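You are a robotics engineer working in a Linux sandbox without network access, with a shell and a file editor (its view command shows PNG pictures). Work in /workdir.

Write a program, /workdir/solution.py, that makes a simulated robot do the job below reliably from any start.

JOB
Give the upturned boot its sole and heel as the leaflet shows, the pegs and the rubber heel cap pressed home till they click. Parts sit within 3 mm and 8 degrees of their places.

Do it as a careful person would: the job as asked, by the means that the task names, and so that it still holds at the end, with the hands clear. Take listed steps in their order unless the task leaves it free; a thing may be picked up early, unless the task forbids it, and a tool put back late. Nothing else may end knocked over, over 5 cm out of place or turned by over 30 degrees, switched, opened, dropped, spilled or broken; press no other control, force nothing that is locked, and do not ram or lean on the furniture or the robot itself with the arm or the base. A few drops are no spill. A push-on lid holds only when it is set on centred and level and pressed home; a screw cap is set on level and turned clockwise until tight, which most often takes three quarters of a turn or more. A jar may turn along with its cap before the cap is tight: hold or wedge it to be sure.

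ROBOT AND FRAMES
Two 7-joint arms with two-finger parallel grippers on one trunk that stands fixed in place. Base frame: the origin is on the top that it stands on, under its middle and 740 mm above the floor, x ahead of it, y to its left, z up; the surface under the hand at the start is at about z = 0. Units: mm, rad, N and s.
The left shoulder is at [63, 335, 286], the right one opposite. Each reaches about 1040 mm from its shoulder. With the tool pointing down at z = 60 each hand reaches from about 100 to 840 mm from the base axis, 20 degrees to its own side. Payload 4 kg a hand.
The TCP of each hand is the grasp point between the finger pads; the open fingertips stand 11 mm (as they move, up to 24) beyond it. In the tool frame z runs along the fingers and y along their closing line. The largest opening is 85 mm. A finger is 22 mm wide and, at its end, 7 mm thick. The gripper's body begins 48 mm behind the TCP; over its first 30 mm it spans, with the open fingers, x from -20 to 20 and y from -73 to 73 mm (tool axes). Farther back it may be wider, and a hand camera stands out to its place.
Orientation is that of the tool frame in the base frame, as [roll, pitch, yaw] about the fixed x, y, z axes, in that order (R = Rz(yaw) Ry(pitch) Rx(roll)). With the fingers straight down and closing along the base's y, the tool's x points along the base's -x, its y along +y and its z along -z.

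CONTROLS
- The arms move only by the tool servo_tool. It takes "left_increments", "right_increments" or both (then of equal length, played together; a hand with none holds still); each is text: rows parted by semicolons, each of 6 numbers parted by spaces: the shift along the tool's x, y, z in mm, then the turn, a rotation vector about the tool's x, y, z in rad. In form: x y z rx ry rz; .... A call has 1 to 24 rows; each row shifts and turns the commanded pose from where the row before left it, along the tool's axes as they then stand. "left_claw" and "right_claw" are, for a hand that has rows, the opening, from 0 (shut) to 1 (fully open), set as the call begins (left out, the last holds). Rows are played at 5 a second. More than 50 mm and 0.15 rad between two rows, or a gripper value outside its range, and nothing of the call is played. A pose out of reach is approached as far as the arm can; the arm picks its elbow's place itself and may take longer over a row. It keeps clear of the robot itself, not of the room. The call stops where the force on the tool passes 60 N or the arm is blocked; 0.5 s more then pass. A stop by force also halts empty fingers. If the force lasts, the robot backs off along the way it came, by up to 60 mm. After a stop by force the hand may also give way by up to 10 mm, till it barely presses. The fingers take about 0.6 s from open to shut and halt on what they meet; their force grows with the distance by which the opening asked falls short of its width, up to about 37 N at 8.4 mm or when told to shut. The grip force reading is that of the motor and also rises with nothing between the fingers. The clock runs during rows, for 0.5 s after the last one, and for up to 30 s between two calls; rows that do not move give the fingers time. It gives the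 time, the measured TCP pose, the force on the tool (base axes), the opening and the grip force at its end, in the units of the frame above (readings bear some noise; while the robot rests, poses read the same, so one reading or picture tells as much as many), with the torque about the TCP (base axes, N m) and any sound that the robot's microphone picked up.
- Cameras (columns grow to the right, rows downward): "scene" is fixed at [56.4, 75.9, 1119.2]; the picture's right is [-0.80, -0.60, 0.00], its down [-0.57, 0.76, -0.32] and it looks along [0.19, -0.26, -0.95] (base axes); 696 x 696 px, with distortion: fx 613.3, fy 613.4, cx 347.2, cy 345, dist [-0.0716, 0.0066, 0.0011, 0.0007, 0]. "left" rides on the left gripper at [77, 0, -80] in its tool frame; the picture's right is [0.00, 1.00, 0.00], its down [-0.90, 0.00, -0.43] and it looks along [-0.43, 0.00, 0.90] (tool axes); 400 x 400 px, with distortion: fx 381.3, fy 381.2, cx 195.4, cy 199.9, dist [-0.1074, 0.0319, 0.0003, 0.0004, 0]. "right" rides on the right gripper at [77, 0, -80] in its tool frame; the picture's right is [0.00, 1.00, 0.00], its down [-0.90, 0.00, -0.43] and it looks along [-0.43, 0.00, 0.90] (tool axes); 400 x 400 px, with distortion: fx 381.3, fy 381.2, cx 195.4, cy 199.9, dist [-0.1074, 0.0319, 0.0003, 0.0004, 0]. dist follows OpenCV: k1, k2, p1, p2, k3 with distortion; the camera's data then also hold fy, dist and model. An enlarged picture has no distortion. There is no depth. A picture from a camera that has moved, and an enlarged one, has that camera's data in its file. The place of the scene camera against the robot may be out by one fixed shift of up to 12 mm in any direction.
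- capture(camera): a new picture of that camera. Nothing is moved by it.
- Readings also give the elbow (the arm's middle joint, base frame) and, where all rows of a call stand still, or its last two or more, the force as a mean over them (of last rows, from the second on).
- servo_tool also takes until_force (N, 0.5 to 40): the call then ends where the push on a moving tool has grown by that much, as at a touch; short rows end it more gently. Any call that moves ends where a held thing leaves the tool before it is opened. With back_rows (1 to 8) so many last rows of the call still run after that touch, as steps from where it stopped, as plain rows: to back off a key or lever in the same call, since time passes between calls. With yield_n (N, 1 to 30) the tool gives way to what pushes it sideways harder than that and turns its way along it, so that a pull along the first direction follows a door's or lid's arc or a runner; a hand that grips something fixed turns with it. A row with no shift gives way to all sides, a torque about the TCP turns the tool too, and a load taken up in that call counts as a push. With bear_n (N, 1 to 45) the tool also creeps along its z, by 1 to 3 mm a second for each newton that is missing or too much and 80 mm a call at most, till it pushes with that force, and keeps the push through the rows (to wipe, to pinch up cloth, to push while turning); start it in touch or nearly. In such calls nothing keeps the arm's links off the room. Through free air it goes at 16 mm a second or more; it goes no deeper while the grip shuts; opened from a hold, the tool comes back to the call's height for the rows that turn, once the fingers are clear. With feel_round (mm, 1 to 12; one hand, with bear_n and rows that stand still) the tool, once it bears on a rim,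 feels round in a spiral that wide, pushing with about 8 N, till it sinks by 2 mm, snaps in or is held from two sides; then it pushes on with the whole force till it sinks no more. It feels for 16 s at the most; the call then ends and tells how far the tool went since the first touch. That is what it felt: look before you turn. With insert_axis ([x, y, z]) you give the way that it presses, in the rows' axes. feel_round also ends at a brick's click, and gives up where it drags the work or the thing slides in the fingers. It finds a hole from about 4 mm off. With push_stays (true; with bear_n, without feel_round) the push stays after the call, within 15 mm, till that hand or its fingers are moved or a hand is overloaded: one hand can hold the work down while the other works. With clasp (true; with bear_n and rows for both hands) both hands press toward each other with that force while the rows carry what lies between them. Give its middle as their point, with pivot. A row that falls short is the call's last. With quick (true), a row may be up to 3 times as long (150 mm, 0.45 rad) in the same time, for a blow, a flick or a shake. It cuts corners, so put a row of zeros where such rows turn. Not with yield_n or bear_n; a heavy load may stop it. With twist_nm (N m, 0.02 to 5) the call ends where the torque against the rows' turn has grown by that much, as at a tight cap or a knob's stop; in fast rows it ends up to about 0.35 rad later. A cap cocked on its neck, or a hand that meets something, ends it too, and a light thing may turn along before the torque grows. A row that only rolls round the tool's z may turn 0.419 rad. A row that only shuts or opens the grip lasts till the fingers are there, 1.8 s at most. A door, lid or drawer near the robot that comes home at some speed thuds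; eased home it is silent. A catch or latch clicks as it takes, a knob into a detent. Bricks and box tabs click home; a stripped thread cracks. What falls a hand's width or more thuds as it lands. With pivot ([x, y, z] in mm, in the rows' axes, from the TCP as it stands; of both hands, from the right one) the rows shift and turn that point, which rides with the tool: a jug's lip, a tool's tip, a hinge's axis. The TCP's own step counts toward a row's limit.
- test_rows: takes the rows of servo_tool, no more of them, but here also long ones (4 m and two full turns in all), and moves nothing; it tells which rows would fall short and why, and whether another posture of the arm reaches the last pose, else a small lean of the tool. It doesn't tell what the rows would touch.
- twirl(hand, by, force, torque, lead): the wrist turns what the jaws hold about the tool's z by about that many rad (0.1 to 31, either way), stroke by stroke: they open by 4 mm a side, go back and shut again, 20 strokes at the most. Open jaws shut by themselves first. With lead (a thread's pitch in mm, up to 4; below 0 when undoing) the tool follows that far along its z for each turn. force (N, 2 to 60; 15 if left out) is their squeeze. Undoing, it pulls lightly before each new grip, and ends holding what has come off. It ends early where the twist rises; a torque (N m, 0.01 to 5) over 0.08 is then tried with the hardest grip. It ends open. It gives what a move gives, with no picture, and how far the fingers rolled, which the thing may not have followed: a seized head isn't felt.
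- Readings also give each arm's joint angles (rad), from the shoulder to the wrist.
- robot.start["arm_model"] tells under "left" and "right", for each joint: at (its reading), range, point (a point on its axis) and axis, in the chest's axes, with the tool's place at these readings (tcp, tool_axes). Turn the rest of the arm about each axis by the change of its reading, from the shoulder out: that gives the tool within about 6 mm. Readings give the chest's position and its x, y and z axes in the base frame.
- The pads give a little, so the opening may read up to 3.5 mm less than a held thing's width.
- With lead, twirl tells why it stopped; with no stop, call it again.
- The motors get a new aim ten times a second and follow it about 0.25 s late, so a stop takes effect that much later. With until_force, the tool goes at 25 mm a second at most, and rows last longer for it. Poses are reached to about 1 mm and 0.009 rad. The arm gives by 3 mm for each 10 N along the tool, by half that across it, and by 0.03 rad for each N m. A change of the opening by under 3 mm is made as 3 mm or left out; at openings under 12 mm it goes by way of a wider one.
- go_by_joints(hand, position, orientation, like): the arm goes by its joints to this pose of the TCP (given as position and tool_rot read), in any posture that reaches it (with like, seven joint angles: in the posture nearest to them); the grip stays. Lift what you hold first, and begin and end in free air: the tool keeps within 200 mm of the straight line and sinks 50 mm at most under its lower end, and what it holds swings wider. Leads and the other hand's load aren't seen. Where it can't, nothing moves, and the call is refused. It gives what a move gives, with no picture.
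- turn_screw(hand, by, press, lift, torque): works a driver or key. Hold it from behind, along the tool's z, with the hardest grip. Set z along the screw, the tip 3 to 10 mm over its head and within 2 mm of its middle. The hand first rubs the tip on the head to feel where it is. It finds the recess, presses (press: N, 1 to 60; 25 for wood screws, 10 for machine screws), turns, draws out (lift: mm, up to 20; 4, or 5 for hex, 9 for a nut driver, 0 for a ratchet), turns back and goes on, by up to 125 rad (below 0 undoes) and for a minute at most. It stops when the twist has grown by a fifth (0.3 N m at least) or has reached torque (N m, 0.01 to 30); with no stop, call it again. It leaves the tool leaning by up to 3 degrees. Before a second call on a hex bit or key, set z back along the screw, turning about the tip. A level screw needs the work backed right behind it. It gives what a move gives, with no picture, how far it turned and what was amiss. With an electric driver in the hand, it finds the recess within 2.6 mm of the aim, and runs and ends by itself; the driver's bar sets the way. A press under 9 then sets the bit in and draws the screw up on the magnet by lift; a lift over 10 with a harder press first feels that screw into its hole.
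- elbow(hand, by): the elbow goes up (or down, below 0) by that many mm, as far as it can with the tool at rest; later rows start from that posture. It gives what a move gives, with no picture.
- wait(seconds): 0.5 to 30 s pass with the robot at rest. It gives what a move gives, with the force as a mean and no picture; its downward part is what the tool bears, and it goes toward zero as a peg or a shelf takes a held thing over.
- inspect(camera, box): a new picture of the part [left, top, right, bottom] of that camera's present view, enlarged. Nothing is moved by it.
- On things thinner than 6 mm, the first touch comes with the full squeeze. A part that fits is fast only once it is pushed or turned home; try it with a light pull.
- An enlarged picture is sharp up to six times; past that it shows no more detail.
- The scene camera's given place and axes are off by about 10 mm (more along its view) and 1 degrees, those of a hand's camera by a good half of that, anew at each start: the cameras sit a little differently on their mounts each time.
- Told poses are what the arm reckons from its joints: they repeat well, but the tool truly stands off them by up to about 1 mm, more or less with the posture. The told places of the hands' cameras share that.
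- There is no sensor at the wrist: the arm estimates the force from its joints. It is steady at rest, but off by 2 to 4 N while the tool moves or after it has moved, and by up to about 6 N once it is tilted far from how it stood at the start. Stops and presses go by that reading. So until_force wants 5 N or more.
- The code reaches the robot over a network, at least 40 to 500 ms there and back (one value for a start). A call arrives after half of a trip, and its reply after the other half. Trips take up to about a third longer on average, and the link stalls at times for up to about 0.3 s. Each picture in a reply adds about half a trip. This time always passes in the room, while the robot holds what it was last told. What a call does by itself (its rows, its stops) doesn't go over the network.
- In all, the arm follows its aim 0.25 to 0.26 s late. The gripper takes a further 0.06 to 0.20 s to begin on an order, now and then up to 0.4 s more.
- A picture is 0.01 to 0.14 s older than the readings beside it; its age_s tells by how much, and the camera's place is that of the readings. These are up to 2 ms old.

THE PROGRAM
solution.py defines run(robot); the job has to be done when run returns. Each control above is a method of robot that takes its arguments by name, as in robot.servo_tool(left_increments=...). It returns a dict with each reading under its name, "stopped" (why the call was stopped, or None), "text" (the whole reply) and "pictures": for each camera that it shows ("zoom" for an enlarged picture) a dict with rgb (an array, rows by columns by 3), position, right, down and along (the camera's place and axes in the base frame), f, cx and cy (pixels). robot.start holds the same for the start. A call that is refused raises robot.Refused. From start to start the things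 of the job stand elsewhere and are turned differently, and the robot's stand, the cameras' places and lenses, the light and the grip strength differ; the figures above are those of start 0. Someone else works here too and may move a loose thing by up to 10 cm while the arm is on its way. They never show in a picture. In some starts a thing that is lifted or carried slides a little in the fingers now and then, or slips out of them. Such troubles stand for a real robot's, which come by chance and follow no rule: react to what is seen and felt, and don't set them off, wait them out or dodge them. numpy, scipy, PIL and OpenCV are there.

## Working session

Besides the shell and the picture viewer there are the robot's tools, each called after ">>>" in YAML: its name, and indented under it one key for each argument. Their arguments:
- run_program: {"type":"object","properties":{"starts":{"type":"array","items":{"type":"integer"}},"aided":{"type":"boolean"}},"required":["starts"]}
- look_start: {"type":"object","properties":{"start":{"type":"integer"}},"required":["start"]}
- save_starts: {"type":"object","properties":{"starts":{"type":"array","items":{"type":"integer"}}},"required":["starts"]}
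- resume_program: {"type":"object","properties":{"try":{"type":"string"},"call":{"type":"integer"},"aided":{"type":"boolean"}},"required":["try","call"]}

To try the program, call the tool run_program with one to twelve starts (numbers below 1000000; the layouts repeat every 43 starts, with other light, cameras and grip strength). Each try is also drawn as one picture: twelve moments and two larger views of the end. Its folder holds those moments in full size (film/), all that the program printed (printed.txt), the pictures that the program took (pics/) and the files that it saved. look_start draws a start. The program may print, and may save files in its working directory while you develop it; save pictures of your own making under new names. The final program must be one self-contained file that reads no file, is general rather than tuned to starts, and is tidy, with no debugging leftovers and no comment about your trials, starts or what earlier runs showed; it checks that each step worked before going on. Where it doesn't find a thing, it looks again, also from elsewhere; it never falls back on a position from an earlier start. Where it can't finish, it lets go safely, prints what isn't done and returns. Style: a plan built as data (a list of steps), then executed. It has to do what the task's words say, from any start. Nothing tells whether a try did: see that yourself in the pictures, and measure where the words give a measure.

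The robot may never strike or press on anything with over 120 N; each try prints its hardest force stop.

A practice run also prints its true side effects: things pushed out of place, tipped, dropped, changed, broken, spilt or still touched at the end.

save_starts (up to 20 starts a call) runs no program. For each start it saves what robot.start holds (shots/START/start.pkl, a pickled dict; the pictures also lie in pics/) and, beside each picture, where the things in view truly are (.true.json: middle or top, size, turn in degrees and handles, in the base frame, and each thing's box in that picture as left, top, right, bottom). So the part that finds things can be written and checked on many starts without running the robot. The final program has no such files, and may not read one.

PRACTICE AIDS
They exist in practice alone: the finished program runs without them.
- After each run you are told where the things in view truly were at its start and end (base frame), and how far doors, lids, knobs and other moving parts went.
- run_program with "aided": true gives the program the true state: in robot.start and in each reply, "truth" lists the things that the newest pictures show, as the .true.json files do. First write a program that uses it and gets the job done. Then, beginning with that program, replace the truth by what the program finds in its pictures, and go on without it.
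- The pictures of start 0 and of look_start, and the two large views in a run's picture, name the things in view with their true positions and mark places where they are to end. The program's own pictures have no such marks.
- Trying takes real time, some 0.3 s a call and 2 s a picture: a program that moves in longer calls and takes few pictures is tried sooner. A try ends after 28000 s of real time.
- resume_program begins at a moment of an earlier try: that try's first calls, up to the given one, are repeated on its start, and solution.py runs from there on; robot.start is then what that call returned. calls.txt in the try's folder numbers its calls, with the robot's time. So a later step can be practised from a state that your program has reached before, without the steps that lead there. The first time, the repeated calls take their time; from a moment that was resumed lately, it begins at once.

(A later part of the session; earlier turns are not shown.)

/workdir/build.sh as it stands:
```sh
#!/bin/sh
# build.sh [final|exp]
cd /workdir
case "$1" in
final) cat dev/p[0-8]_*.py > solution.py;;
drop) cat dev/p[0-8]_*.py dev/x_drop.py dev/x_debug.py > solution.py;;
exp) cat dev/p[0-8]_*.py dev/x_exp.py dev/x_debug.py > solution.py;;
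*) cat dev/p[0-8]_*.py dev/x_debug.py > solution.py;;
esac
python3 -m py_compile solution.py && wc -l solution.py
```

```bash
cd /workdir; ./build.sh; ls; wc -l dev/p*.py; cat dev/p7*.py
```

```text
1874 solution.py
__pycache__
build.sh
dev
pics
runs
shots
solution.py
start0
tmp_montage.py
  101 dev/p1_geometry.py
  138 dev/p2_shapes.py
  280 dev/p3_vision.py
  380 dev/p4_motion.py
  149 dev/p5_job.py
  149 dev/p6_parts.py
  520 dev/p7_steps.py
   45 dev/p8_run.py
 1762 total


# ------------------------------------------------------------------------------------------------------------- grips

# tool: the tool's pose in the part's frame; squeeze: how far the fingers are sent under the part's width.
Grip = namedtuple("Grip", "tool width pitch cost squeeze", defaults=(20.0,))
PITCHES = (0, 10, -10, 20, -20, 32, -32, 45, 60)
HOVER = 45.0            # how far the hand stands back from a part while it measures it
PLAY = 9.0              # how much wider than a part the fingers open
PAD_HALF_WIDTH = 11.0
BOARD = 10.5            # height of the boards on the table
SOLE_BALANCE = 82.0     # where a sole balances
FARTHEST_HOLD = 126.0   # from the rear hole, for putting a sole on the pegs
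GIVE = 0.8              # how far the arm's aim has to go for each newton of push
SWERVE = 0.33           # how far an arm that pushes down swerves away from its shoulder, for each mm that it gives


def grips_at(site, yaws, width, cost=0.0, pitches=PITCHES):
    """Grips whose fingertips reach down to a site of a part, and no further."""
    grips = []
    for yaw, pitch in product(yaws, pitches):
        shift = PAD_HALF_WIDTH * np.clip(pitch / 25, -1, 1)
        rise = (PAD_HALF_WIDTH - abs(shift)) * abs(np.sin(pitch * DEGREE))
        tool = site @ move(z=rise) @ downward(yaw * DEGREE, pitch * DEGREE) @ move(shift, 0, -fingertip(width))
        grips.append(Grip(tool, width, pitch, cost))
    return grips


def grips_across(shape, x, height, cost=0.0, yaws=(0, 180)):
    """Grips from side to side of a plate, with the fingertips at a height over its underside."""
    rim = shape.points[shape.walls > 0]
    sides = rim[np.abs(rim[:, 0] - x) < 0.7 * PAD_HALF_WIDTH, 1]
    low, middle, high = shape.arched * arch(x + np.array([-1, 0, 1]) * PAD_HALF_WIDTH)
    site = move(x, (sides.max() + sides.min()) / 2, middle + height, pitch=np.arctan2(low - high, 2 * PAD_HALF_WIDTH))
    return grips_at(site, yaws, np.ptp(sides), cost)


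def grips_along(shape, height, cost=0.0):
    """Grips from end to end of a plate."""
    return grips_at(move(shape.middle[0], 0, height), (90, -90), shape.size, cost)


def peg_grips(shape, frame):
    if frame[2, 2] > 0.7:
        return grips_at(move(z=PEG_LENGTH - 20.5), range(0, 360, 15), 2 * PEG_RADIUS, pitches=PITCHES[:7])
    ends = [inverse(LYING) @ move(x, 0, -1.5) for x in (-12, 12)]
    return [grip._replace(squeeze=3) for end in ends for grip in grips_at(end, (0, 180), 2 * PEG_RADIUS)]


def shank_grips(shape, _):
    """Where it lies flat, the fingertips ride over its thin plate and hold the rib."""
    return (grips_across(shape, 0, -1) + grips_along(shape, -1, 4)
            + grips_across(shape, -14, -1, 3) + grips_across(shape, 14, -1, 3))


def cork_grips(shape, _):
    return grips_across(shape, 0, 1.2) + grips_along(shape, 1.2)


def sole_grips(shape, _):
    """Best at the heel, with the holes between the fingers; the toe serves only to move the sole elsewhere."""
    sites = ((14, 0), (24, 0.5), (5, 1.5), (42, 3), (60, 4), (82, 4), (112, 4), (135, 6), (148, 9))
    return [grip for x, cost in sites for grip in grips_across(shape, x, -1.5, cost)]


def soft_sole_grips(shape, _):
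    """A soft sole is held weakly, so best at its middle; far from there it needs a harder squeeze."""
    offsets = (0, -10, 10, -22, 22, -40, 38, -65, 53, 68)
    return [grip._replace(squeeze=np.clip(abs(x) + 5, 20, 0.7 * grip.width)) for x in offsets
            for grip in grips_across(shape, SOLE_BALANCE + x, -2.5, abs(x) / 9)]


def forepart_grips(shape, _):
    return grips_across(shape, 112, -2.5)


def heel_grips(shape, _):
    return grips_along(shape, 0.8) + grips_across(shape, 22, 0.8, 4)


def pad_corners(tool, width):
    return apply(tool, list(product((-PAD_HALF_WIDTH, PAD_HALF_WIDTH), (-width / 2, width / 2), [fingertip(width)])))


def release_height(step, tool, width):
    """How far over its seat a part is let go so that the fingertips stay clear; tool is given in the seat's frame."""
    tips = pad_corners(tool, width)
    return max(step.rim + 0.6 - np.min(tips[:, 2] - step.shape.arched * arch(tips[:, 0])), 0)


def taking(bench, step, frame, grip):
    """The tool's pose for a grip on a lying part, lifted where the fingertips would meet the table or the boot."""
    tool = frame @ grip.tool
    if frame[2, 3] > SEAT_HEIGHT - 10 and step.entry > step.rim:
        return raised(tool, release_height(step, inverse(bench.room.boot @ step.seat) @ tool, grip.width))
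    return raised(tool, max(-pad_corners(tool, grip.width)[:, 2].min(), 0))


def approach(tool, distance):
    """The pose from which the tool comes down to a low one."""
    return raised(backed(tool, distance), distance * max(0.9 + tool[2, 2], 0))


def crowding(room, picture, bare, tool, width):
    """A cost for what of a hand would come down low over anything but bare table, which is given as an image."""
    sides = np.outer((1, -1), (width + PLAY) / 2 + np.array([0, 5, 10])).ravel()
    tips = apply(tool, list(product((-10, 0, 10), sides, [fingertip(width)])))
    blocked = (tips[:, 2] < BOARD + 1) * (1 - picture.sample(bare, (tips * [1, 1, 0] + BOARD * UP)[:, None])[0][:, 0])
    body = placed(tool, hand_balls(width + PLAY)[FINGER_BALLS:])
    low = body[body[:, 2] - body[:, 3] < 0.8 * CLUTTER]
    return 6 * (blocked.sum() > 0.9) + 12 * blocked.mean() + 8 * np.any(room.free_space(low) < 20)


def workable(arm, tool, width, lift):
    """Joint angles with which an arm works at a pose and at the lifted one that it comes from, or None."""
    angles = arm.solve(tool) if tool[2, 2] < 0.2 else None
    before = None if angles is None else arm.solve(lift)
    if before is None or np.abs(angles - before).max() > 0.6:
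        return None
    for frame, joints in ((tool, angles), (lift, before)):
        if arm.gaps(arm.balls(joints, width, frame, loaded=False)[PAD_BALLS:], floor=0, alone=True).min() < 1.5:
            return None
    return angles


def strain(angles):
    return 0.25 * abs(angles[6]) + abs(angles[2]) + abs(angles[4])


def seating(bench, arm, step, held, width):
    """The pose on the boot, of all that look alike, in which an arm puts a held part most handily, or None."""
    choices = []
    for twin in step.twins:
        seat, grasp = bench.boots[arm.name] @ step.seat @ twin, twin @ inverse(held)
        height, tool = release_height(step, grasp, width), seat @ inverse(held)
        if height < step.entry + 2 and pad_corners(grasp, width)[:, 0].mean() < FARTHEST_HOLD:
            angles = workable(arm, raised(tool, height), width + PLAY, raised(tool, step.entry + 20))
            choices += [] if angles is None else [(strain(angles), seat)]
    return min(choices, key=first)[1] if choices else None


def grip_choices(step, found, frame):
    """The grips for a part at a pose, with their costs. One that is upside down is to stick out from a tilted hand."""
    for grip in step.grips(found.shape, frame):
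        reach = apply(inverse(grip.tool), found.shape.inner)[:, 2].max() / found.shape.size
        yield grip.cost + (abs(grip.pitch) / 8 if found.side > 0 else (60 - grip.pitch) / 4 + 4 * (1 - reach)), grip


def best_grip(bench, step, frame, side, choices, limit=np.inf):
    """Of some (cost, grip), the arm and the grip that suit best for taking a part that lies at a pose, or None.

    It costs more where the part would have to be set down again, to be taken another way.
    """
    best = None
    choices = [(cost + 1.5 * (arm is not bench.active), arm, grip) for cost, grip in choices for arm in bench.arms.values()]
    for cost, arm, grip in sorted(choices, key=first):
        tool = taking(bench, step, frame, grip)
        angles = workable(arm, tool, grip.width + PLAY, approach(tool, HOVER)) if cost < limit else None
        if angles is not None and cost + strain(angles) < limit:
            cost += strain(angles) + 6 * (side > 0 and seating(bench, arm, step, inverse(tool) @ frame, grip.width) is None)
            if cost < limit:
                best, limit = (arm, grip), cost
    return best


# ---------------------------------------------------------------------------------------------------------- handling

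PROBES = [(0, 0)] + [1.4 * turn(number * np.pi / 3 * UP)[0, :2] for number in (0, 3, 1, 4, 2, 5)]
SPOTS = np.array(list(product(np.arange(-200.0, 640, 30), np.arange(-660.0, 680, 30), [0.0])))


class Fitter:
    """Carries out one step of the plan, and starts over from what it sees wherever something goes amiss."""

    def __init__(self, bench, step):
        self.bench, self.step = bench, step
        self.arm = self.grip = None
        self.found = None       # the part as it was last seen lying
        self.held = None        # its pose in the hand, while it is held
        self.misses = 0         # how often it has been brought to the boot since it was taken
        self.places = []        # where to look for it first
        self.mistakes = []      # where it was seen, but not at a closer look
        self.tumbled = False    # whether it has ever fallen, and may show either side
        self.tried = []         # where the fingertips have been sent to take it, and what it costs to try that again

    def fit_part(self):
        """Takes the step as far as it goes in one handling of the part. Tells whether it is done."""
        step = self.step
        self.recover()
        if self.held is None:
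            if self.arm is not None and step.push and (self.arm.clicked or self.hole_filled() and self.press()):
                return True
            found = locate(self.bench, step.shape, self.places, self.mistakes)
            self.found = found = with_side(found) if self.tumbled else found
            self.places = [apply(found.pose, found.shape.middle)]
            if found.side > 0 and not step.push and self.in_place(found.pose):
                return True
            self.pick()
        seat = self.bring()
        if seat is None:
            self.set_down()
            return False
        step.lower(self, seat)
        self.places = [apply(seat, step.shape.middle)]
        self.let_go(raised(self.arm.aim, HOVER))
        return (self.arm.clicked or self.press()) if step.push else self.check(seat)

    def recover(self):
        """After a setback: finds out whether the part is still held, and takes the hand up into free air."""
        arm = self.arm
        if arm is None:
            return
        self.bench.unseen = TABLE_GRID
        if self.held is not None:
            arm.call("wait", seconds=1)
            if not self.is_gripped():
                self.held, arm.load, self.tumbled = None, NO_BALLS, True
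                below = apply(arm.tool, fingertip(0) * UP) * [1, 1, 0] + 10 * UP
                boot = apply(self.bench.room.boot, (65, 0, 12))
                self.places = [boot, below][::1 if length((below - boot)[:2]) < 70 else -1]
        balls = arm.balls(arm.angles, arm.width)
        if arm.gaps(balls).min() < min(arm.gaps(balls + [0, 0, 35, 0]).min(), 5):
            arm.line(raised(arm.aim, 35), 6, until_force=15)

    def is_gripped(self):
        return self.arm.grip_force > 2 and 2.5 < self.arm.width < self.grip.width + 4

    def is_squashed(self):
        return self.step.shape is OUTSOLE and self.is_gripped() and self.arm.width < self.grip.width - 12

    def in_place(self, frame):
        """Whether a part with this pose sits where it belongs. A sole may still be turned in its play round the pegs."""
        about, slack = move(*self.step.shape.middle), 4.5 if self.step.shape.arched else 2.3
        for twin in self.step.twins:
            miss = gap(self.bench.boots[self.bench.active.name] @ self.step.seat @ twin @ about, frame @ about)
            if length(miss[:2]) < slack and -4 < miss[2] * twin[2, 2] < 2.2 and length(miss[3:]) < 4 * DEGREE:
                return True
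        return False

    def choose_grip(self):
        """The arm and the grip for the part as it lies."""
        found, picture = self.found, self.bench.overviews[-1]
        bare, choices = np.float32(picture.table()), []
        for cost, grip in grip_choices(self.step, found, found.pose):
            tool = taking(self.bench, self.step, found.pose, grip)
            tips = apply(tool, fingertip(grip.width) * UP)
            cost += sum(more for place, axis, more in self.tried
                        if length(tips - place) < 6 + found.shape.size / 7 and abs(axis @ tool[:3, 1]) > 0.9)
            choices.append((cost + crowding(self.bench.room, picture, bare, tool, grip.width), grip))
        best = best_grip(self.bench, self.step, found.pose, found.side, choices)
        if best is None:
            raise Trouble("no hand can take it where it lies")
        return best

    def pick(self):
        """Measures the part from just above, takes it and lifts it."""
        bench, step, (shape, _, frame, spread, pictures) = self.bench, self.step, self.found
        self.arm, self.grip = arm, grip = self.choose_grip()
        arm.clicked = False
        bench.make_way(arm, frame[:3, 3], bench.room.boot[:3, 3])
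        tool = taking(bench, step, frame, grip)
        self.tried.append([apply(tool, fingertip(grip.width) * UP), tool[:3, 1], 1.5])
        arm.travel(approach(tool, HOVER))
        arm.open(grip.width + PLAY)
        pictures = pictures + [arm.look(corners(shape, frame, 8))]
        found = fit(shape, pictures, frame, spread, 4, above_block if shape is PEG and frame[2, 2] > 0.7 else everywhere)
        if found.support < 0.6:
            self.mistakes.append(self.places[0])
            raise Trouble("it does not lie where it was seen")
        tool = taking(bench, step, found.pose, grip)
        arm.glide(approach(tool, 24), until_force=15)
        thin = self.tumbled and step.shape in (PEG, SHANK)      # then the fingertips go down till they touch
        arm.line(raised(tool, -4 * thin), 3 - thin, until_force=8)
        if arm.tool[2, 3] - tool[2, 3] > 3 + thin:
            self.tried[-1][2] = 8
            raise Trouble("the fingers met something on their way down")
        arm.open(max(grip.width - grip.squeeze, 0))
        self.held, self.misses = inverse(arm.tool) @ found.pose, 0
        if self.is_squashed() and step.grips is sole_grips:
            self.step, self.tried = step._replace(grips=soft_sole_grips), []
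            if abs(grip.tool[0, 3] - SOLE_BALANCE) > 12:
                self.let_go(approach(arm.aim, 24))
                raise Trouble("it yields, and has to be taken by its middle")
        if not self.is_gripped():
            self.tried[-1][2] = 5
            self.let_go(approach(arm.aim, 24))
            raise Trouble("the fingers did not close on it")
        arm.load = np.c_[apply(self.held, shape.inner[::4]), np.full(len(shape.inner[::4]), 4)]
        self.lift()

    def lift(self):
        """Lifts the part. One that hangs askew on a peg is levelled first, or it would draw the peg out."""
        arm, step, seat = self.arm, self.step, self.bench.boots[self.arm.name] @ self.step.seat
        holes = apply(inverse(seat) @ arm.tool @ self.held, np.c_[HOLES, np.zeros(3)])
        if step.entry > step.rim and length(holes[:, :2] - HOLES).min() < 2.5 and holes[:, 2].min() < step.entry:
            arm.line(raised(seat, min(holes[:, 2].max(), step.entry + 1)) @ inverse(self.held), 1.5, until_force=7)
        arm.glide(raised(arm.aim, 45), 8)

    def measure(self):
        """Measures how the part sits in the fingers, where it may have slid or yielded. Tells whether it was seen."""
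        arm, shape = self.arm, self.found.shape
        if self.step.shape in (OUTSOLE, CAP) and arm.width < self.grip.width - (2.5 if shape.arched else 1):
            shape = shape.reshaped(*1 + ((arm.width + 0.2) / self.grip.width - 1) * self.held[1, :2] ** 2)
        frame, tips = arm.tool @ self.held, move(z=-fingertip(arm.width)) @ self.held @ move(*shape.middle)
        picture = arm.look(corners(shape, frame, 12))

        def off_the_pads(points):
            x, _, z = np.moveaxis(apply(self.held, points), -1, 0)
            return (np.abs(x) > PAD_HALF_WIDTH + 2) | (z > fingertip(arm.width) + 2)

        best = None
        for give in (0, 5, 12):
            if shape is PEG:
                sag = give * np.r_[arm.tool[2, :3] * [1, 0, 1], 0, 0, 0]
                spread, keep = doubt(0.3, 0.3, 0.4, 0.01, 0.01, 0.01) + np.outer(sag, sag), off_the_pads
            else:
                spread, keep = doubt(1 + give, 0.5, 0.6 + 0.6 * give, 0.015, 0.03 + 0.03 * give, 0.009), everywhere
            found = fit(shape, [picture], frame, doubt_at(tips, spread), 3 + give, keep)
            best = found if best is None or found.support > max(best.support + 0.1, 0.5) else best
            if best.support > 0.8:
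                break
        if best.support > 0.45:
            self.held = inverse(arm.tool) @ best.pose
        return best.support > 0.45

    def bring(self):
        """Carries the part to over its seat. Gives the seat, or None where the part has to be taken anew."""
        arm, step = self.arm, self.step
        self.misses += 1
        fit_to_go = (self.measure() or step.shape is PEG) and self.found.side > 0 and self.misses <= 2
        seat = seating(self.bench, arm, step, self.held, arm.width) if fit_to_go else None
        if seat is not None:
            arm.travel(raised(seat @ inverse(self.held), step.entry + 20))
            if not (self.measure() or step.shape is PEG and self.is_gripped()):
                raise Trouble("it was not seen in the hand")
        return seat

    def lay(self, seat, height=0.3):
        """Lets the part down as far as the fingers allow, or to a height over its seat."""
        arm, grasp = self.arm, inverse(self.held)
        if (arm.aim @ self.held)[2, 3] - seat[2, 3] > self.step.entry + 10:
            arm.glide(raised(seat @ grasp, self.step.entry + 4), 6, until_force=8)
        arm.line(raised(seat @ grasp, max(release_height(self.step, grasp, self.grip.width), height)), 1.5, until_force=8)

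    def feel_in(self, seat):
        """Tries the pegs in their holes, straight down and then a little to each side. Gives where the part sinks in."""
        arm, step, held = self.arm, self.step, self.held
        for offset in PROBES:
            place = move(*offset) @ seat
            arm.glide(raised(place @ inverse(self.held), step.entry + 3), 5, until_force=10 + 10 * any(offset))
            arm.line(raised(place @ inverse(self.held), step.entry - 7), 1.5, until_force=8)
            if not self.is_gripped() or step.shape.arched and not self.measure():
                raise Trouble("it was not seen in the hand")
            if seat[2, 3] + step.entry - (arm.tool @ self.held)[2, 3] > (1.6 if step.push else 2.4):
                return place
            if length(gap(held, self.held)[3:]) > 12 * DEGREE:
                break
        raise Trouble("the pegs did not find the holes")

    def thread(self, seat):
        """Slides the part down the pegs.

        A squashed sole's holes do not fit them: it is let go just over them, spreads, sinks, and is then squared up.
        """
        if not self.is_squashed():
            return self.lay(self.feel_in(seat))
        self.lay(seat, self.step.entry + 0.8)
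        self.arm.open(FULL_OPENING)
        self.lay(seat)
        self.arm.open(self.grip.width - 2)
        self.step, self.tried = self.step._replace(grips=sole_grips), []

    def bear_down(self, tool, force):
        """Aims ever further under a pose of the tool till the part clicks. Gives the heights over it that were felt."""
        arm, heights = self.arm, []
        inward = unit((arm.linkage.shoulder - tool[:3, 3])[:2])
        for overshoot in np.arange(1, GIVE * force, 2.4):
            give = max(heights[-1] + overshoot, 0) if heights else 0
            if arm.clicked or arm.line(move(*SWERVE * give * inward, -overshoot) @ tool, 1.2, until_force=20)["stopped"]:
                break
            heights.append(arm.tool[2, 3] - tool[2, 3])
        return heights

    def plant(self, seat):
        """Pushes the part home, as hard as the grip bears. If it has not clicked, eases off before it is let go."""
        arm, tool = self.arm, self.feel_in(seat) @ inverse(self.held)
        heights = self.bear_down(tool, 17)[:4]
        if not arm.clicked:
            arm.line(raised(tool, arm.tool[2, 3] - tool[2, 3]), 2, rest=2)
            if heights and heights[-1] > max(heights[0] - 0.7, 2.5):
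                raise Trouble("it did not go in")

    def hole_filled(self):
        """Whether the part is a peg, and something is seen in its hole."""
        mouth = self.step.seat @ move(z=PEG_DEPTH)
        arm = self.step.shape is PEG and self.bench.view((self.bench.room.boot @ mouth)[:3, 3], 180)
        self.arm = arm or self.arm
        return bool(arm) and not open_hole(arm.look(), self.bench.boots[arm.name] @ mouth)

    def press(self):
        """Pushes on the part with the shut fingertips, harder and harder till it clicks. Tells whether it is home."""
        arm, step = self.arm, self.step
        top = apply(self.bench.boots[arm.name] @ step.seat, (*step.shape.middle[:2], step.shape.top))
        tools = [move(*top) @ downward(heading(arm.aim) + yaw * DEGREE) @ move(z=-fingertip(0))
                 for yaw in (0, 45, -45, 90, -90, 135, -135, 180)]
        tool = next((tool for tool in tools if workable(arm, tool, 0, raised(tool, HOVER)) is not None), tools[0])
        arm.travel(raised(tool, HOVER))
        arm.clicked = False
        arm.glide(raised(tool, step.entry + 6), 8, opening=0, rest=3)
        heights = self.bear_down(tool, step.push)
        arm.line(raised(tool, HOVER), 8)
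        return arm.clicked or step.shape is PEG and len(heights) > 4 and np.abs(heights).max() < 1.3

    def check(self, seat):
        """Tells by a picture whether the part sits where it belongs."""
        shape = self.step.shape
        found = fit(shape, [self.arm.look(corners(shape, seat, 8))], seat, doubt(1, 1, 4, 0.03, 0.03, 0.04), 3)
        return found.support > 0.7 and self.in_place(found.pose)

    def square_up(self):
        """Closes the fingers on the foreparts of both soles, which centres them. Tells whether they lie flush."""
        bench, step = self.bench, self.step
        self.recover()
        choices = [(abs(grip.pitch) / 8, grip) for grip in step.grips(step.shape, None)]
        for arm, (_, grip) in product((bench.active, bench.active.other), sorted(choices, key=first)):
            tool = bench.boots[arm.name] @ step.seat @ grip.tool
            if workable(arm, tool, grip.width + PLAY, raised(tool, HOVER)) is not None:
                self.arm, self.grip = arm, grip
                bench.make_way(arm, tool[:3, 3])
                arm.travel(raised(tool, HOVER))
                arm.glide(tool, 5, opening=FULL_OPENING, until_force=8)
                arm.open(grip.width - 2)
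                flush = arm.width < grip.width + 1.5
                self.let_go(raised(tool, HOVER))
                return flush
        raise Trouble("no hand can reach them")

    def let_go(self, retreat):
        arm = self.arm
        arm.open(max(arm.width, self.grip.width) + PLAY)
        self.held, arm.load = None, NO_BALLS
        arm.glide(retreat)

    def resting_places(self):
        """The tool's poses for leaving the held part on bare table, the best first: as it was taken or, if it is upside
        down, on its edge and leaning so that it tips over."""
        arm, room, side = self.arm, self.bench.room, self.found.side
        spots = SPOTS[(room.free_space(SPOTS) > 20) & (room.distance(SPOTS + 30 * UP) > 40)]
        pitches = [(self.grip.pitch, 20 * (side < 0))]
        for pitch in range(-90, 0, 10) if side < 0 else ():
            lean = -(downward(0, pitch * DEGREE) @ self.held)[2, 2]
            pitches += [(pitch, 14 - 12 * lean)] * int(lean > 0.25)
        choices = []
        for (pitch, cost), yaw in product(pitches, np.arange(-6, 6) * np.pi / 6):
            tool = downward(heading(arm.aim) + yaw, pitch * DEGREE)
            balls = placed(tool, np.vstack([hand_balls(self.grip.width + PLAY)[PAD_BALLS:], arm.load]))
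            bottoms, part = balls[:, 2] - balls[:, 3], slice(-len(arm.load), None)
            height = max(-bottoms[part].min() - 2, 2.5 - bottoms[:part.start].min(), -pad_corners(tool, arm.width)[:, 2].min())
            normal = (tool @ self.held)[:3, 2] * np.sign((tool @ self.held)[2, 2])
            fallen = balls[part, :3] - np.outer(bottoms[part] - bottoms[part].min(), normal / (1 + normal[2]))
            low, need = np.vstack([balls[bottoms + height < CLUTTER, :3], fallen]), 30 + 20 * (side < 0)
            space = np.minimum(room.free_space(spots[:, None] + low).min(1), need) / need
            costs = (cost + max(bottoms[part].min() + height, 0) / 6 + 0.3 * abs(yaw) - 25 * space
                     + length(spots - arm.tool[:3, 3]) / 150)
            choices += [(cost, spot_ + height * UP, tool) for cost, spot_ in zip(costs[space > 0], spots[space > 0])]
        return (move(*place) @ tool for _, place, tool in sorted(choices, key=first))

    def set_down(self):
        """Leaves the part on bare table, where it can be taken well."""
        arm, bench, shape = self.arm, self.bench, self.found.shape
        for tool in self.resting_places():
            frame = tool @ self.held
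            if workable(arm, tool, self.grip.width + PLAY, raised(tool, 60)) is None:
                continue
            tips_over, choices = shape is not PEG and frame[2, 2] < 0, grip_choices(self.step, self.found, frame)
            if not tips_over and best_grip(bench, self.step, frame, self.found.side, choices, limit=6) is None:
                continue
            bench.make_way(arm, tool[:3, 3])
            if arm.route(raised(tool, 60)):
                arm.travel(raised(tool, 60))
                arm.line(tool, 4, until_force=7)
                self.places, self.tried = [apply(frame, shape.middle) * [1, 1, 0] + 10 * UP], []
                return self.let_go(approach(arm.aim, 1.5 * HOVER))
        raise Trouble("there is no place to set it down")


# -------------------------------------------------------------------------------------------------------------- plan

# seat: the part's pose on the boot; twins: the turns that leave it looking the same; grips: gives the ways to take it;
# entry: how far over the seat it first meets the boot; rim: the height of what lies under the fingers; lower: how it is
# let down; push: the most force with which it is then pressed, to make it click; work: one attempt at the step.
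Step = namedtuple("Step", "name shape seat twins grips entry rim lower push work", defaults=(0, Fitter.fit_part))
HALF_TURNS = [move(), move(yaw=np.pi)]
PEG_TURNS = [move(yaw=yaw * np.pi / 12) @ end for yaw in range(24) for end in (move(), move(z=PEG_LENGTH, roll=np.pi))]


def peg_step(number):
    return Step(f"peg {number + 1}", PEG, move(*HOLES[number], -PEG_DEPTH), PEG_TURNS, peg_grips, PEG_DEPTH, PEG_DEPTH,
                Fitter.plant, 22)


def layer_step(name, shape, height):
    grips = sole_grips if shape.arched else heel_grips
    return Step(name, shape, move(z=height), [move()], grips, PEG_TOP - height, 0, Fitter.thread)


PLAN = [
    peg_step(0),
    peg_step(1),
    peg_step(2),
    Step("steel shank", SHANK, move(66.5, 0, arch(66.5), pitch=-RAMP) @ move(z=-6), HALF_TURNS, shank_grips, 8, 6, Fitter.lay),
    Step("cork filler", CORK, move(118, 3.5, arch(118) - 4), HALF_TURNS, cork_grips, 4, 4, Fitter.lay),
    layer_step("leather midsole", MIDSOLE, 0),
    layer_step("rubber outsole", OUTSOLE, 4),
    layer_step("brown heel lift", BROWN_LIFT, 8.5),
    layer_step("cream heel lift", CREAM_LIFT, 12.9),
    layer_step("red heel lift", RED_LIFT, 17.3),
    layer_step("alignment of the soles", MIDSOLE, 0)._replace(grips=forepart_grips, work=Fitter.square_up),
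    layer_step("rubber heel cap", CAP, 21.7)._replace(lower=Fitter.plant, push=36),
]
```

```bash
cd /workdir; cat dev/p4*.py dev/p8*.py
```

```text
# -------------------------------------------------------------------------------------------------------------- room

CLUTTER = 42.0          # nothing loose on the table stands higher
LEAFLET_WIDTH, LEAFLET_DEPTH, LEAFLET_HEIGHT = 420.0, 193.0, 265.0
PAPER = Colour(0.23, 0.08, 0.7, 0.09, 0.3)


class Room:
    """The obstacles: the robot's own stand, the boot, the leaflet, and walls wherever no table top has been seen."""

    def __init__(self, shoulders):
        self.shoulders = shoulders
        self.boot = self.leaflet = self.walls = None
        self.pegs = []
        self.table = np.array([shoulder[:2] + offset for shoulder in shoulders for offset in ([90, 90], [0, 110])] * 9)
        self.paper_edge = np.empty((0, 2))
        self.space = None

    def note(self, picture):
        """Takes in where a picture shows bare table, and where white paper borders on it."""
        table = np.uint8(picture.table())
        if table.mean() > 0.04:
            sparse = np.zeros(table.shape, bool)
            sparse[::5, ::5] = True
            bare = cv2.erode(table, np.ones((5, 5))) > 0
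            border = (cv2.dilate(np.uint8(bare), np.ones((15, 15))) > 0) & (picture.likeness(PAPER) > 0.5)
            self.table = np.vstack([self.table, picture.ground(bare & sparse)[:, :2]])
            self.paper_edge = np.vstack([self.paper_edge, picture.ground(border)[:, :2]])
        cells = np.uint8(np.histogram2d(*self.table.T, [np.arange(-900, 901, 10)] * 2)[0] > 0)
        self.space = 10 * cv2.distanceTransform(cv2.morphologyEx(cells, cv2.MORPH_CLOSE, np.ones((3, 3))), cv2.DIST_L2, 3)
        if self.boot is not None:
            ahead = heading(self.boot) + np.pi / 2
            angles = ahead + np.arange(-20, 115, 5) * DEGREE
            normals = np.c_[np.cos(angles), np.sin(angles)]
            self.leaflet = self.find_leaflet(ahead) or self.leaflet
            offsets = np.sort(self.table @ normals.T, axis=0)[-8]
            if self.leaflet is not None:
                frame, right, left = self.leaflet
                back = apply(frame, (LEAFLET_DEPTH - 20, (right + left) / 2, 0))
                offsets = np.maximum(offsets, normals @ back[:2])
            self.walls = normals, offsets

    def find_leaflet(self, ahead):
        """The frame of the leaflet's lower edge, which is the first long white edge behind the boot, and its ends."""
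        lines = []
        for yaw in ahead + np.arange(-25, 26) * DEGREE:
            frame = move(*self.boot[:2, 3], yaw=yaw)
            depth, side = ((self.paper_edge - frame[:2, 3]) @ frame[:2, :2]).T
            cells = np.histogram2d(depth, side, [np.arange(100, 480, 4), np.arange(-700, 500, 10)])[0] > 0
            runs = (cells[1:] | cells[:-1]).sum(1)
            lines += [(104 + 4 * index, run, frame) for index, run in enumerate(runs) if run >= 13]
        if not lines:
            return None
        nearest = min(line[0] for line in lines)
        depth, _, frame = max((line for line in lines if line[0] < nearest + 110), key=lambda line: line[1])
        frame = frame @ move(x=depth)
        depth, side = ((self.paper_edge - frame[:2, 3]) @ frame[:2, :2]).T
        first, middle, last = np.percentile(side[np.abs(depth) < 5], [3, 50, 97])
        depth, side = ((self.table - frame[:2, 3]) @ frame[:2, :2]).T
        beside = side[(depth > 25) & (depth < 70)]
        right = max(beside[beside < middle].max(initial=-np.inf), min(last - LEAFLET_WIDTH, first) - 10)
        left = min(beside[beside > middle].min(initial=np.inf), max(first + LEAFLET_WIDTH, last) + 10)
        return frame, right, left

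    def free_space(self, points):
        """How far the bare table reaches round the places under some points."""
        cells = np.clip((points[..., :2] + 900) // 10, 0, len(self.space) - 1).astype(int)
        return self.space[cells[..., 0], cells[..., 1]]

    def bears(self, points, overhang):
        """Whether a loose thing can lie where these points are: on the table, a board or, with some overhang, the boot."""
        middle, lowest = points.mean(0), points[:, 2].min()
        if lowest < CLUTTER:
            return self.body_distance(middle[None])[0] > -10
        over_boot = cv2.pointPolygonTest(np.float32(BOOT.outline), tuple(apply(inverse(self.boot), middle)[:2]), True)
        return over_boot > -overhang and lowest < SEAT_HEIGHT + PEG_TOP + 12

    def boot_distance(self, points):
        if self.boot is None:
            return points[:, 2] - 200
        local = apply(inverse(self.boot), points)
        distances = [box_distance(local, (-25, -55, -150), (144, 55, -131)),
                     box_distance(local, (-17, -32, -150), (80, 32, -1)),
                     box_distance(local, (60, -34, -45), (174, 35, 4))]
        distances += [rod_distance(local, (*hole, 0), (*hole, PEG_TOP - 2)) - PEG_RADIUS for hole in self.pegs]
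        return np.min(distances, axis=0)

    def leaflet_distance(self, points):
        if self.leaflet is None:
            return points[:, 2] - LEAFLET_HEIGHT - 10
        frame, right, left = self.leaflet
        x, y, z = apply(inverse(frame), points).T
        face = (z * LEAFLET_DEPTH - x * LEAFLET_HEIGHT) / np.hypot(LEAFLET_DEPTH, LEAFLET_HEIGHT)
        return np.max([face, z - LEAFLET_HEIGHT, right - y, y - left], axis=0) - 10

    def body_distance(self, points):
        """How far points are from the boot and from the robot's own stand."""
        distances = [rod_distance(points, (0, 0, 0), (0, 0, 70)) - 55,
                     box_distance(points, (-120, -42, 80), (62, 42, 135)),
                     rod_distance(points, (0, 0, 100), (-60, 0, 1100)) - 40]
        distances += [rod_distance(points, shoulder * [1, 1, 0], shoulder) - 76 for shoulder in self.shoulders]
        return np.min(distances + [self.boot_distance(points)] * (self.boot is not None), axis=0)

    def distance(self, points):
        """How far points are from the nearest obstacle."""
        distances = [self.body_distance(points), self.boot_distance(points), self.leaflet_distance(points)]
        if self.walls is not None:
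            normals, offsets = self.walls
            distances.append((offsets - points[:, :2] @ normals.T).min(1))
        return np.min(distances, axis=0)


# -------------------------------------------------------------------------------------------------------------- arms

FULL_OPENING = 85.0
CRUISE = 270.0          # height of the TCP on longer ways
Stop = namedtuple("Stop", "tool angles")


class Trouble(Exception):
    """Something did not go as meant; the step in hand has to start over."""


class Refusal(Trouble):
    """The robot did not move."""


class Linkage:
    """The joints of one arm."""

    def __init__(self, model, chest):
        self.zero, (self.low, self.high) = np.array(model["at"]), np.array(model["range"]).T
        self.points, self.axes = np.array(model["point"]) + chest, unit(model["axis"])
        self.tool = pose(Rotation.from_matrix(np.transpose(model["tool_axes"])).as_matrix(), model["tcp"] + chest)
        self.shoulder = np.r_[self.points[0, :2], self.points[1, 2]]

    def forward(self, angles):
        """The tool's pose, and a point on and the axis of each joint."""
        rotation, shift = np.eye(3), np.zeros(3)
        points, axes = np.empty((7, 3)), np.empty((7, 3))
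        for i in range(7):
            points[i], axes[i] = rotation @ self.points[i] + shift, rotation @ self.axes[i]
            rotation = turn(axes[i] * (angles[i] - self.zero[i])) @ rotation
            shift = points[i] - rotation @ self.points[i]
        return pose(rotation, shift) @ self.tool, points, axes

    def solve(self, target):
        """Joint angles that reach a pose with the elbow up and some room left in every joint, or None."""
        wrist = target[:3, 3] - 360 * target[:3, 2] - self.shoulder
        angles = np.array([np.sign(self.axes[0, 2]) * np.arctan2(wrist[1], wrist[0]), 0.6, 0, 1.7, 0, 0.84, 0])
        tool, _, axes = self.forward(angles)
        angles[6] = np.arctan2(np.cross(tool[:3, 0], target[:3, 0]) @ axes[6], tool[:3, 0] @ target[:3, 0])
        spare = np.array([0.1, 0.1, 0.1, 0.06, 0.1, 0.08, 0.2])
        low, high, pull = self.low + spare, self.high - spare, np.array([0, 0, 1e-3, 0, 3e-4, 0, 0])
        low[3] = 0.25
        for _ in range(40):
            angles = np.clip(angles, low, high)
            tool, points, axes = self.forward(angles)
            error = np.r_[(target[:3, 3] - tool[:3, 3]) / 300, cv2.Rodrigues(target[:3, :3] @ tool[:3, :3].T)[0][:, 0]]
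            slopes = np.c_[np.cross(axes, tool[:3, 3] - points) / 300, axes].T
            stiffness, drive = slopes.T @ slopes + np.diag(pull + 2e-4), slopes.T @ error - pull * angles
            step = np.linalg.solve(stiffness, drive)
            free = ~((angles <= low) & (step < 0) | (angles >= high) & (step > 0))
            step[:] = 0
            step[free] = np.linalg.solve(stiffness[np.ix_(free, free)], drive[free])
            if np.abs(step).max() < 1e-3:
                break
            angles = angles + step * min(1, 0.4 / np.abs(step).max())
        return np.clip(angles, low, high) if length(error) < 0.006 else None


def hand_balls(width):
    """Balls (x, y, z, radius) that fill a hand at an opening: the ends of its pads, its fingers, then its body."""
    half, tip = width / 2, fingertip(width)
    balls = [(x, side * (half + 4), tip - 4, 4) for x in (-7, 0, 7) for side in (1, -1)]
    for side in (1, -1):
        balls += [(x, side * (half + 7), tip - back, 7) for x in (-5, 5) for back in (13, 24)]
        balls += [(0, side * (half + 13), tip - 40, 17), (0, side * (32 + half / 2), -62, 21)]
    balls += [(0, 0, -72, 26), (0, 0, -112, 42), (0, 0, -160, 44), (0, 0, -210, 45), (0, 0, -260, 48)]
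    balls += [(83, 0, -95, 24), (52, 0, -110, 20), (58, 25, -153, 27), (58, -25, -153, 27), (-42, 0, -97, 27)]
    return np.array(balls, float)


PAD_BALLS, FINGER_BALLS = 6, 18
NO_BALLS = np.empty((0, 4))


def placed(frame, balls):
    return np.c_[apply(frame, balls[:, :3]), balls[:, 3]]


class Arm:
    """One arm with its hand and camera."""

    def __init__(self, robot, name):
        self.robot, self.name, self.lens = robot, name, Lens()
        self.linkage = Linkage(robot.start["arm_model"][name], np.array(robot.start["chest position"]))
        self.room = self.other = None
        self.read(robot.start)
        self.aim = self.tool
        self.clicked = False            # whether something was heard to snap in, and not to pop out again
        self.load = NO_BALLS            # balls that fill what the hand carries
        self.barred = []                # joint angles that the arm has failed to reach
        self.first_view = Picture(robot.start["pictures"][name], self.lens, self.tool, self.width)
        self.told_mount = inverse(self.tool) @ self.first_view.told

    def read(self, reply):
        def reading(key):
            return np.array(reply[f"{self.name}_{key}"])

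        self.tool = pose(Rotation.from_euler("xyz", reading("tool_rot")).as_matrix(), reading("position"))
        self.angles, self.width, self.grip_force = reading("joint angles"), float(reading("width")), reading("grip_force")

    @property
    def mount(self):
        return self.told_mount @ self.lens.error

    def balls(self, angles, width, tool=None, loaded=True):
        """Balls that fill the hand, its load and the arm."""
        reckoned, joints, _ = self.linkage.forward(angles)
        links = np.vstack([np.linspace(joints[1], joints[3], 8)[3:], np.linspace(joints[3], joints[5], 7)[1:],
                           [(2 * joints[5] + joints[6]) / 3]])
        hand = placed(reckoned if tool is None else tool, np.vstack([hand_balls(width), self.load[:len(self.load) * loaded]]))
        return np.vstack([hand, np.c_[links, np.full(len(links), 56)]])

    def gaps(self, balls, floor=CLUTTER, alone=False):
        """The gaps between each ball and the room, a level floor and, unless alone, the other arm."""
        gaps = [self.room.distance(balls[:, :3]), balls[:, 2] - floor]
        if not alone:
            other = self.other.balls(self.other.angles, self.other.width)
            gaps.append((length(balls[:, None, :3] - other[:, :3]) - other[:, 3] - 20).min(1))
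        return gaps - balls[:, 3]

    def solve(self, target):
        angles = self.linkage.solve(target)
        return None if angles is None or any(np.abs(angles - other).max() < 0.15 for other in self.barred) else angles

    def posture(self, target, margin=12):
        """Joint angles for a pose in free air, or None."""
        angles = self.solve(target)
        width = self.width if len(self.load) else FULL_OPENING
        return angles if angles is not None and self.gaps(self.balls(angles, width)).min() > margin else None

    def way_clear(self, start, end, least):
        """Whether the arm keeps some gaps while its joints go straight from one posture to another."""
        postures = np.linspace(start, end, int(np.abs(end - start)[:6].sum() / 0.06 + abs(end - start)[6] / 0.2) + 3)
        way = np.array([self.linkage.forward(angles)[0][:3, 3] for angles in postures])
        if rod_distance(way, way[0], way[-1] + 1e-3).max() > 180 or way[:, 2].min() < min(way[[0, -1], 2]) - 40:
            return False
        return abs(end[0] - start[0]) < 1.7 and all(np.all(self.gaps(self.balls(angles, self.width)) > least)
                                                    for offset in (2, 0, 1, 3) for angles in postures[offset::4])

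    def route(self, target):
        """Stops by which the arm gets to a target without touching anything, or None.

        Ways grow from both ends, first straight up and then at random, until two of them can be joined.
        """
        ends = Stop(self.aim, self.angles), Stop(target, self.solve(target))
        if ends[1].angles is None:
            return None
        least = np.minimum(np.minimum(*[self.gaps(self.balls(end.angles, self.width)) for end in ends]) - 3, 10)
        if self.way_clear(self.angles, ends[1].angles, least):
            return ends[1:]
        trees, chance = [[[end]] for end in ends], np.random.default_rng(0)
        for trial in range(160):
            own, others = trees[trial % 2], trees[1 - trial % 2]
            way = own[chance.integers(len(own)) * (trial > 5)]
            if trial < 6:
                tool = raised(way[-1].tool, max(CRUISE + 80 * (trial // 2 - 1) - way[-1].tool[2, 3], 30))
            else:
                tool = way[-1].tool @ nudge(gap(way[-1].tool, others[0][0].tool) * chance.uniform(-0.1, 0.4))
                tool = move(*chance.normal(20 * UP, 60)) @ tool @ move(yaw=chance.normal(0, 0.5))
            stop = Stop(tool, self.solve(tool))
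            if stop.angles is not None and self.way_clear(way[-1].angles, stop.angles, least):
                own.append(way + [stop])
                for other in sorted(others, key=lambda other: (len(other) > 1) * length(other[-1].angles - stop.angles))[:3]:
                    if self.way_clear(stop.angles, other[-1].angles, least):
                        return (own[-1] + other[::-1])[::1 - 2 * (trial % 2)][1:]
        return None

    def call(self, control, **arguments):
        try:
            reply = getattr(self.robot, control)(**arguments)
        except self.robot.Refused as refusal:
            raise Refusal(f"the {self.name} arm refused a move: {refusal}") from None
        self.read(reply)
        heard = str(reply.get("heard"))
        self.clicked = "snap" in heard or self.clicked and "pop" not in heard
        return reply

    def travel(self, target):
        """Goes to a pose round the obstacles: by the joints or, where that is refused, in short straight moves."""
        route = self.route(target)
        if route is None:
            raise Trouble(f"the {self.name} arm has no free way")
        for tool, angles in route:
            try:
                reply = self.call("go_by_joints", hand=self.name, position=tool[:3, 3].tolist(),
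                                  orientation=roll_pitch_yaw(tool).tolist(), like=angles.tolist())
            except Refusal:
                self.barred.append(angles)
                postures = np.linspace(self.angles, angles, int(np.abs(angles - self.angles).max() / 0.3) + 2)
                for frame in [self.linkage.forward(posture)[0] for posture in postures[1:-1]] + [tool]:
                    self.glide(frame)
                self.barred.pop()
                continue
            self.aim = self.tool if reply["stopped"] else tool
            if reply["stopped"]:
                raise Trouble(f"the {self.name} arm was stopped on its way: {reply['stopped']}")

    def line(self, target, step=15.0, rest=0, opening=None, **options):
        """Moves the tool straight to a pose, then rests for some rows. Gives the reply."""
        start, way = self.aim, gap(self.aim, target)
        count = int(np.ceil(max(min(length(way[:3]) / step, 24 - rest), length(way[3:]) / 0.1) - 1e-6))
        poses = [start @ nudge(way * i / count) for i in range(count)] + [target] * (1 + max(rest, count == 0))
        rows = [" ".join(f"{value:.5f}" for value in gap(*pair)) for pair in zip(poses, poses[1:])]
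        options[f"{self.name}_increments"] = ";".join(rows)
        if opening is not None:
            options[f"{self.name}_claw"] = min(opening / FULL_OPENING, 1.0)
        reply = self.call("servo_tool", **options)
        self.aim = self.tool if reply["stopped"] else target
        if "now lies on" in str(reply["stopped"]) and count:
            self.aim = start @ nudge(way * (gap(start, self.tool)[:3] @ way[:3]) / (way[:3] @ way[:3]))
        return reply

    def glide(self, target, step=15.0, **options):
        """A straight move that must meet nothing. Where it ends off its target, the rest is made up once."""
        for tolerance in (2, 5):
            reply = self.line(target, step, **options)
            if reply["stopped"]:
                raise Trouble(f"the {self.name} hand was stopped on its way: {reply['stopped']}")
            if length(gap(self.tool, target)[:3]) < tolerance:
                return
            self.aim = self.tool
        self.barred.append(self.angles)
        raise Trouble(f"the {self.name} hand did not get where it was sent")

    def open(self, width):
        return self.line(self.aim, opening=width, rest=4)

    def look(self, points=None):
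        """A picture by the hand's camera: the whole view, or enlarged round some points."""
        balls = self.other.balls(self.other.angles, self.other.width)
        if points is not None:
            edge, local = len(self.first_view.rgb), apply(inverse(self.tool @ self.mount), points)
            pixels = np.clip(local[:, :2] / np.maximum(local[:, 2:], 1) * self.first_view.focal + self.first_view.centre, 0, edge)
            side = int(max(np.ptp(pixels, axis=0).max() + 16, edge / 6))
            if side < 0.85 * edge:
                corner = np.clip((pixels.min(0) + pixels.max(0) - side) / 2, 0, edge - side).astype(int)
                reply = self.robot.inspect(camera=self.name, box=np.r_[corner, corner + side].tolist())
                return Picture(reply["pictures"]["zoom"], self.lens, self.tool, self.width, balls)
        reply = self.robot.capture(camera=self.name)
        return Picture(reply["pictures"][self.name], self.lens, self.tool, self.width, balls)

    def viewpoint(self, point, distance, yaw, pitch):
        """The tool's pose from which the camera looks at a point."""
        rotation = downward(yaw, pitch)[:3, :3]
        return pose(rotation, point - rotation @ apply(self.mount, distance * UP))

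    def sees(self, tool, point):
        eye = (tool @ self.mount)[:3, 3]
        return self.room.distance(np.linspace(point, eye, 20)[3:]).min() > -5

    def view(self, point, distance, pitches=(20, 0, 40, -20, 55)):
        """Takes the camera to the handiest place from which it has a point in view. Tells whether there is one."""
        choices = []
        for (rank, pitch), yaw in product(enumerate(pitches), heading(self.aim) + np.arange(12) * np.pi / 6):
            tool = self.viewpoint(point, distance, yaw, pitch * DEGREE)
            angles = self.posture(tool) if self.sees(tool, point) else None
            if angles is not None:
                choices.append((np.abs(angles - self.angles).max() + 0.3 * abs(angles[6]) + 1.5 * rank, tool))
        for _, tool in sorted(choices, key=first)[:6]:
            if self.route(tool):
                self.travel(tool)
                if self.width < FULL_OPENING - 5:
                    self.open(FULL_OPENING)
                return True
        return False
ATTEMPTS = 12


def persist(name, attempt, *arguments):
    """Repeats an attempt until it tells of success."""
    for _ in range(ATTEMPTS):
        try:
            if attempt(*arguments):
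                return
        except Trouble as trouble:
            print(f"{name}: {trouble}")
    raise Trouble(f"{name} did not succeed")


def prepare(bench):
    persist("the survey of the table", bench.survey)
    for arm in bench.arms.values():
        persist(f"truing the {arm.name} camera", bench.true_camera, arm)


def execute(bench, plan):
    """Carries out the steps in their order. Gives the fitter that was at work last, and the steps that are not done."""
    for number, step in enumerate(plan):
        fitter = Fitter(bench, step)
        try:
            persist(step.name, step.work, fitter)
        except Trouble:
            return fitter, plan[number:]
        if step.shape is PEG:
            bench.room.pegs.append(step.seat[:2, 3])
    return fitter, []


def run(robot):
    bench, undone = Bench(robot), PLAN
    try:
        prepare(bench)
        fitter, undone = execute(bench, PLAN)
        fitter.recover()
        if fitter.held is not None:
            fitter.set_down()
        bench.active.line(raised(bench.active.aim, 60), until_force=10)
    except Trouble as trouble:
        print(f"Stopped: {trouble}.")
    print(f"Not done: {', '.join(step.name for step in undone)}." if undone else "The sole and the heel are fitted.")
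```

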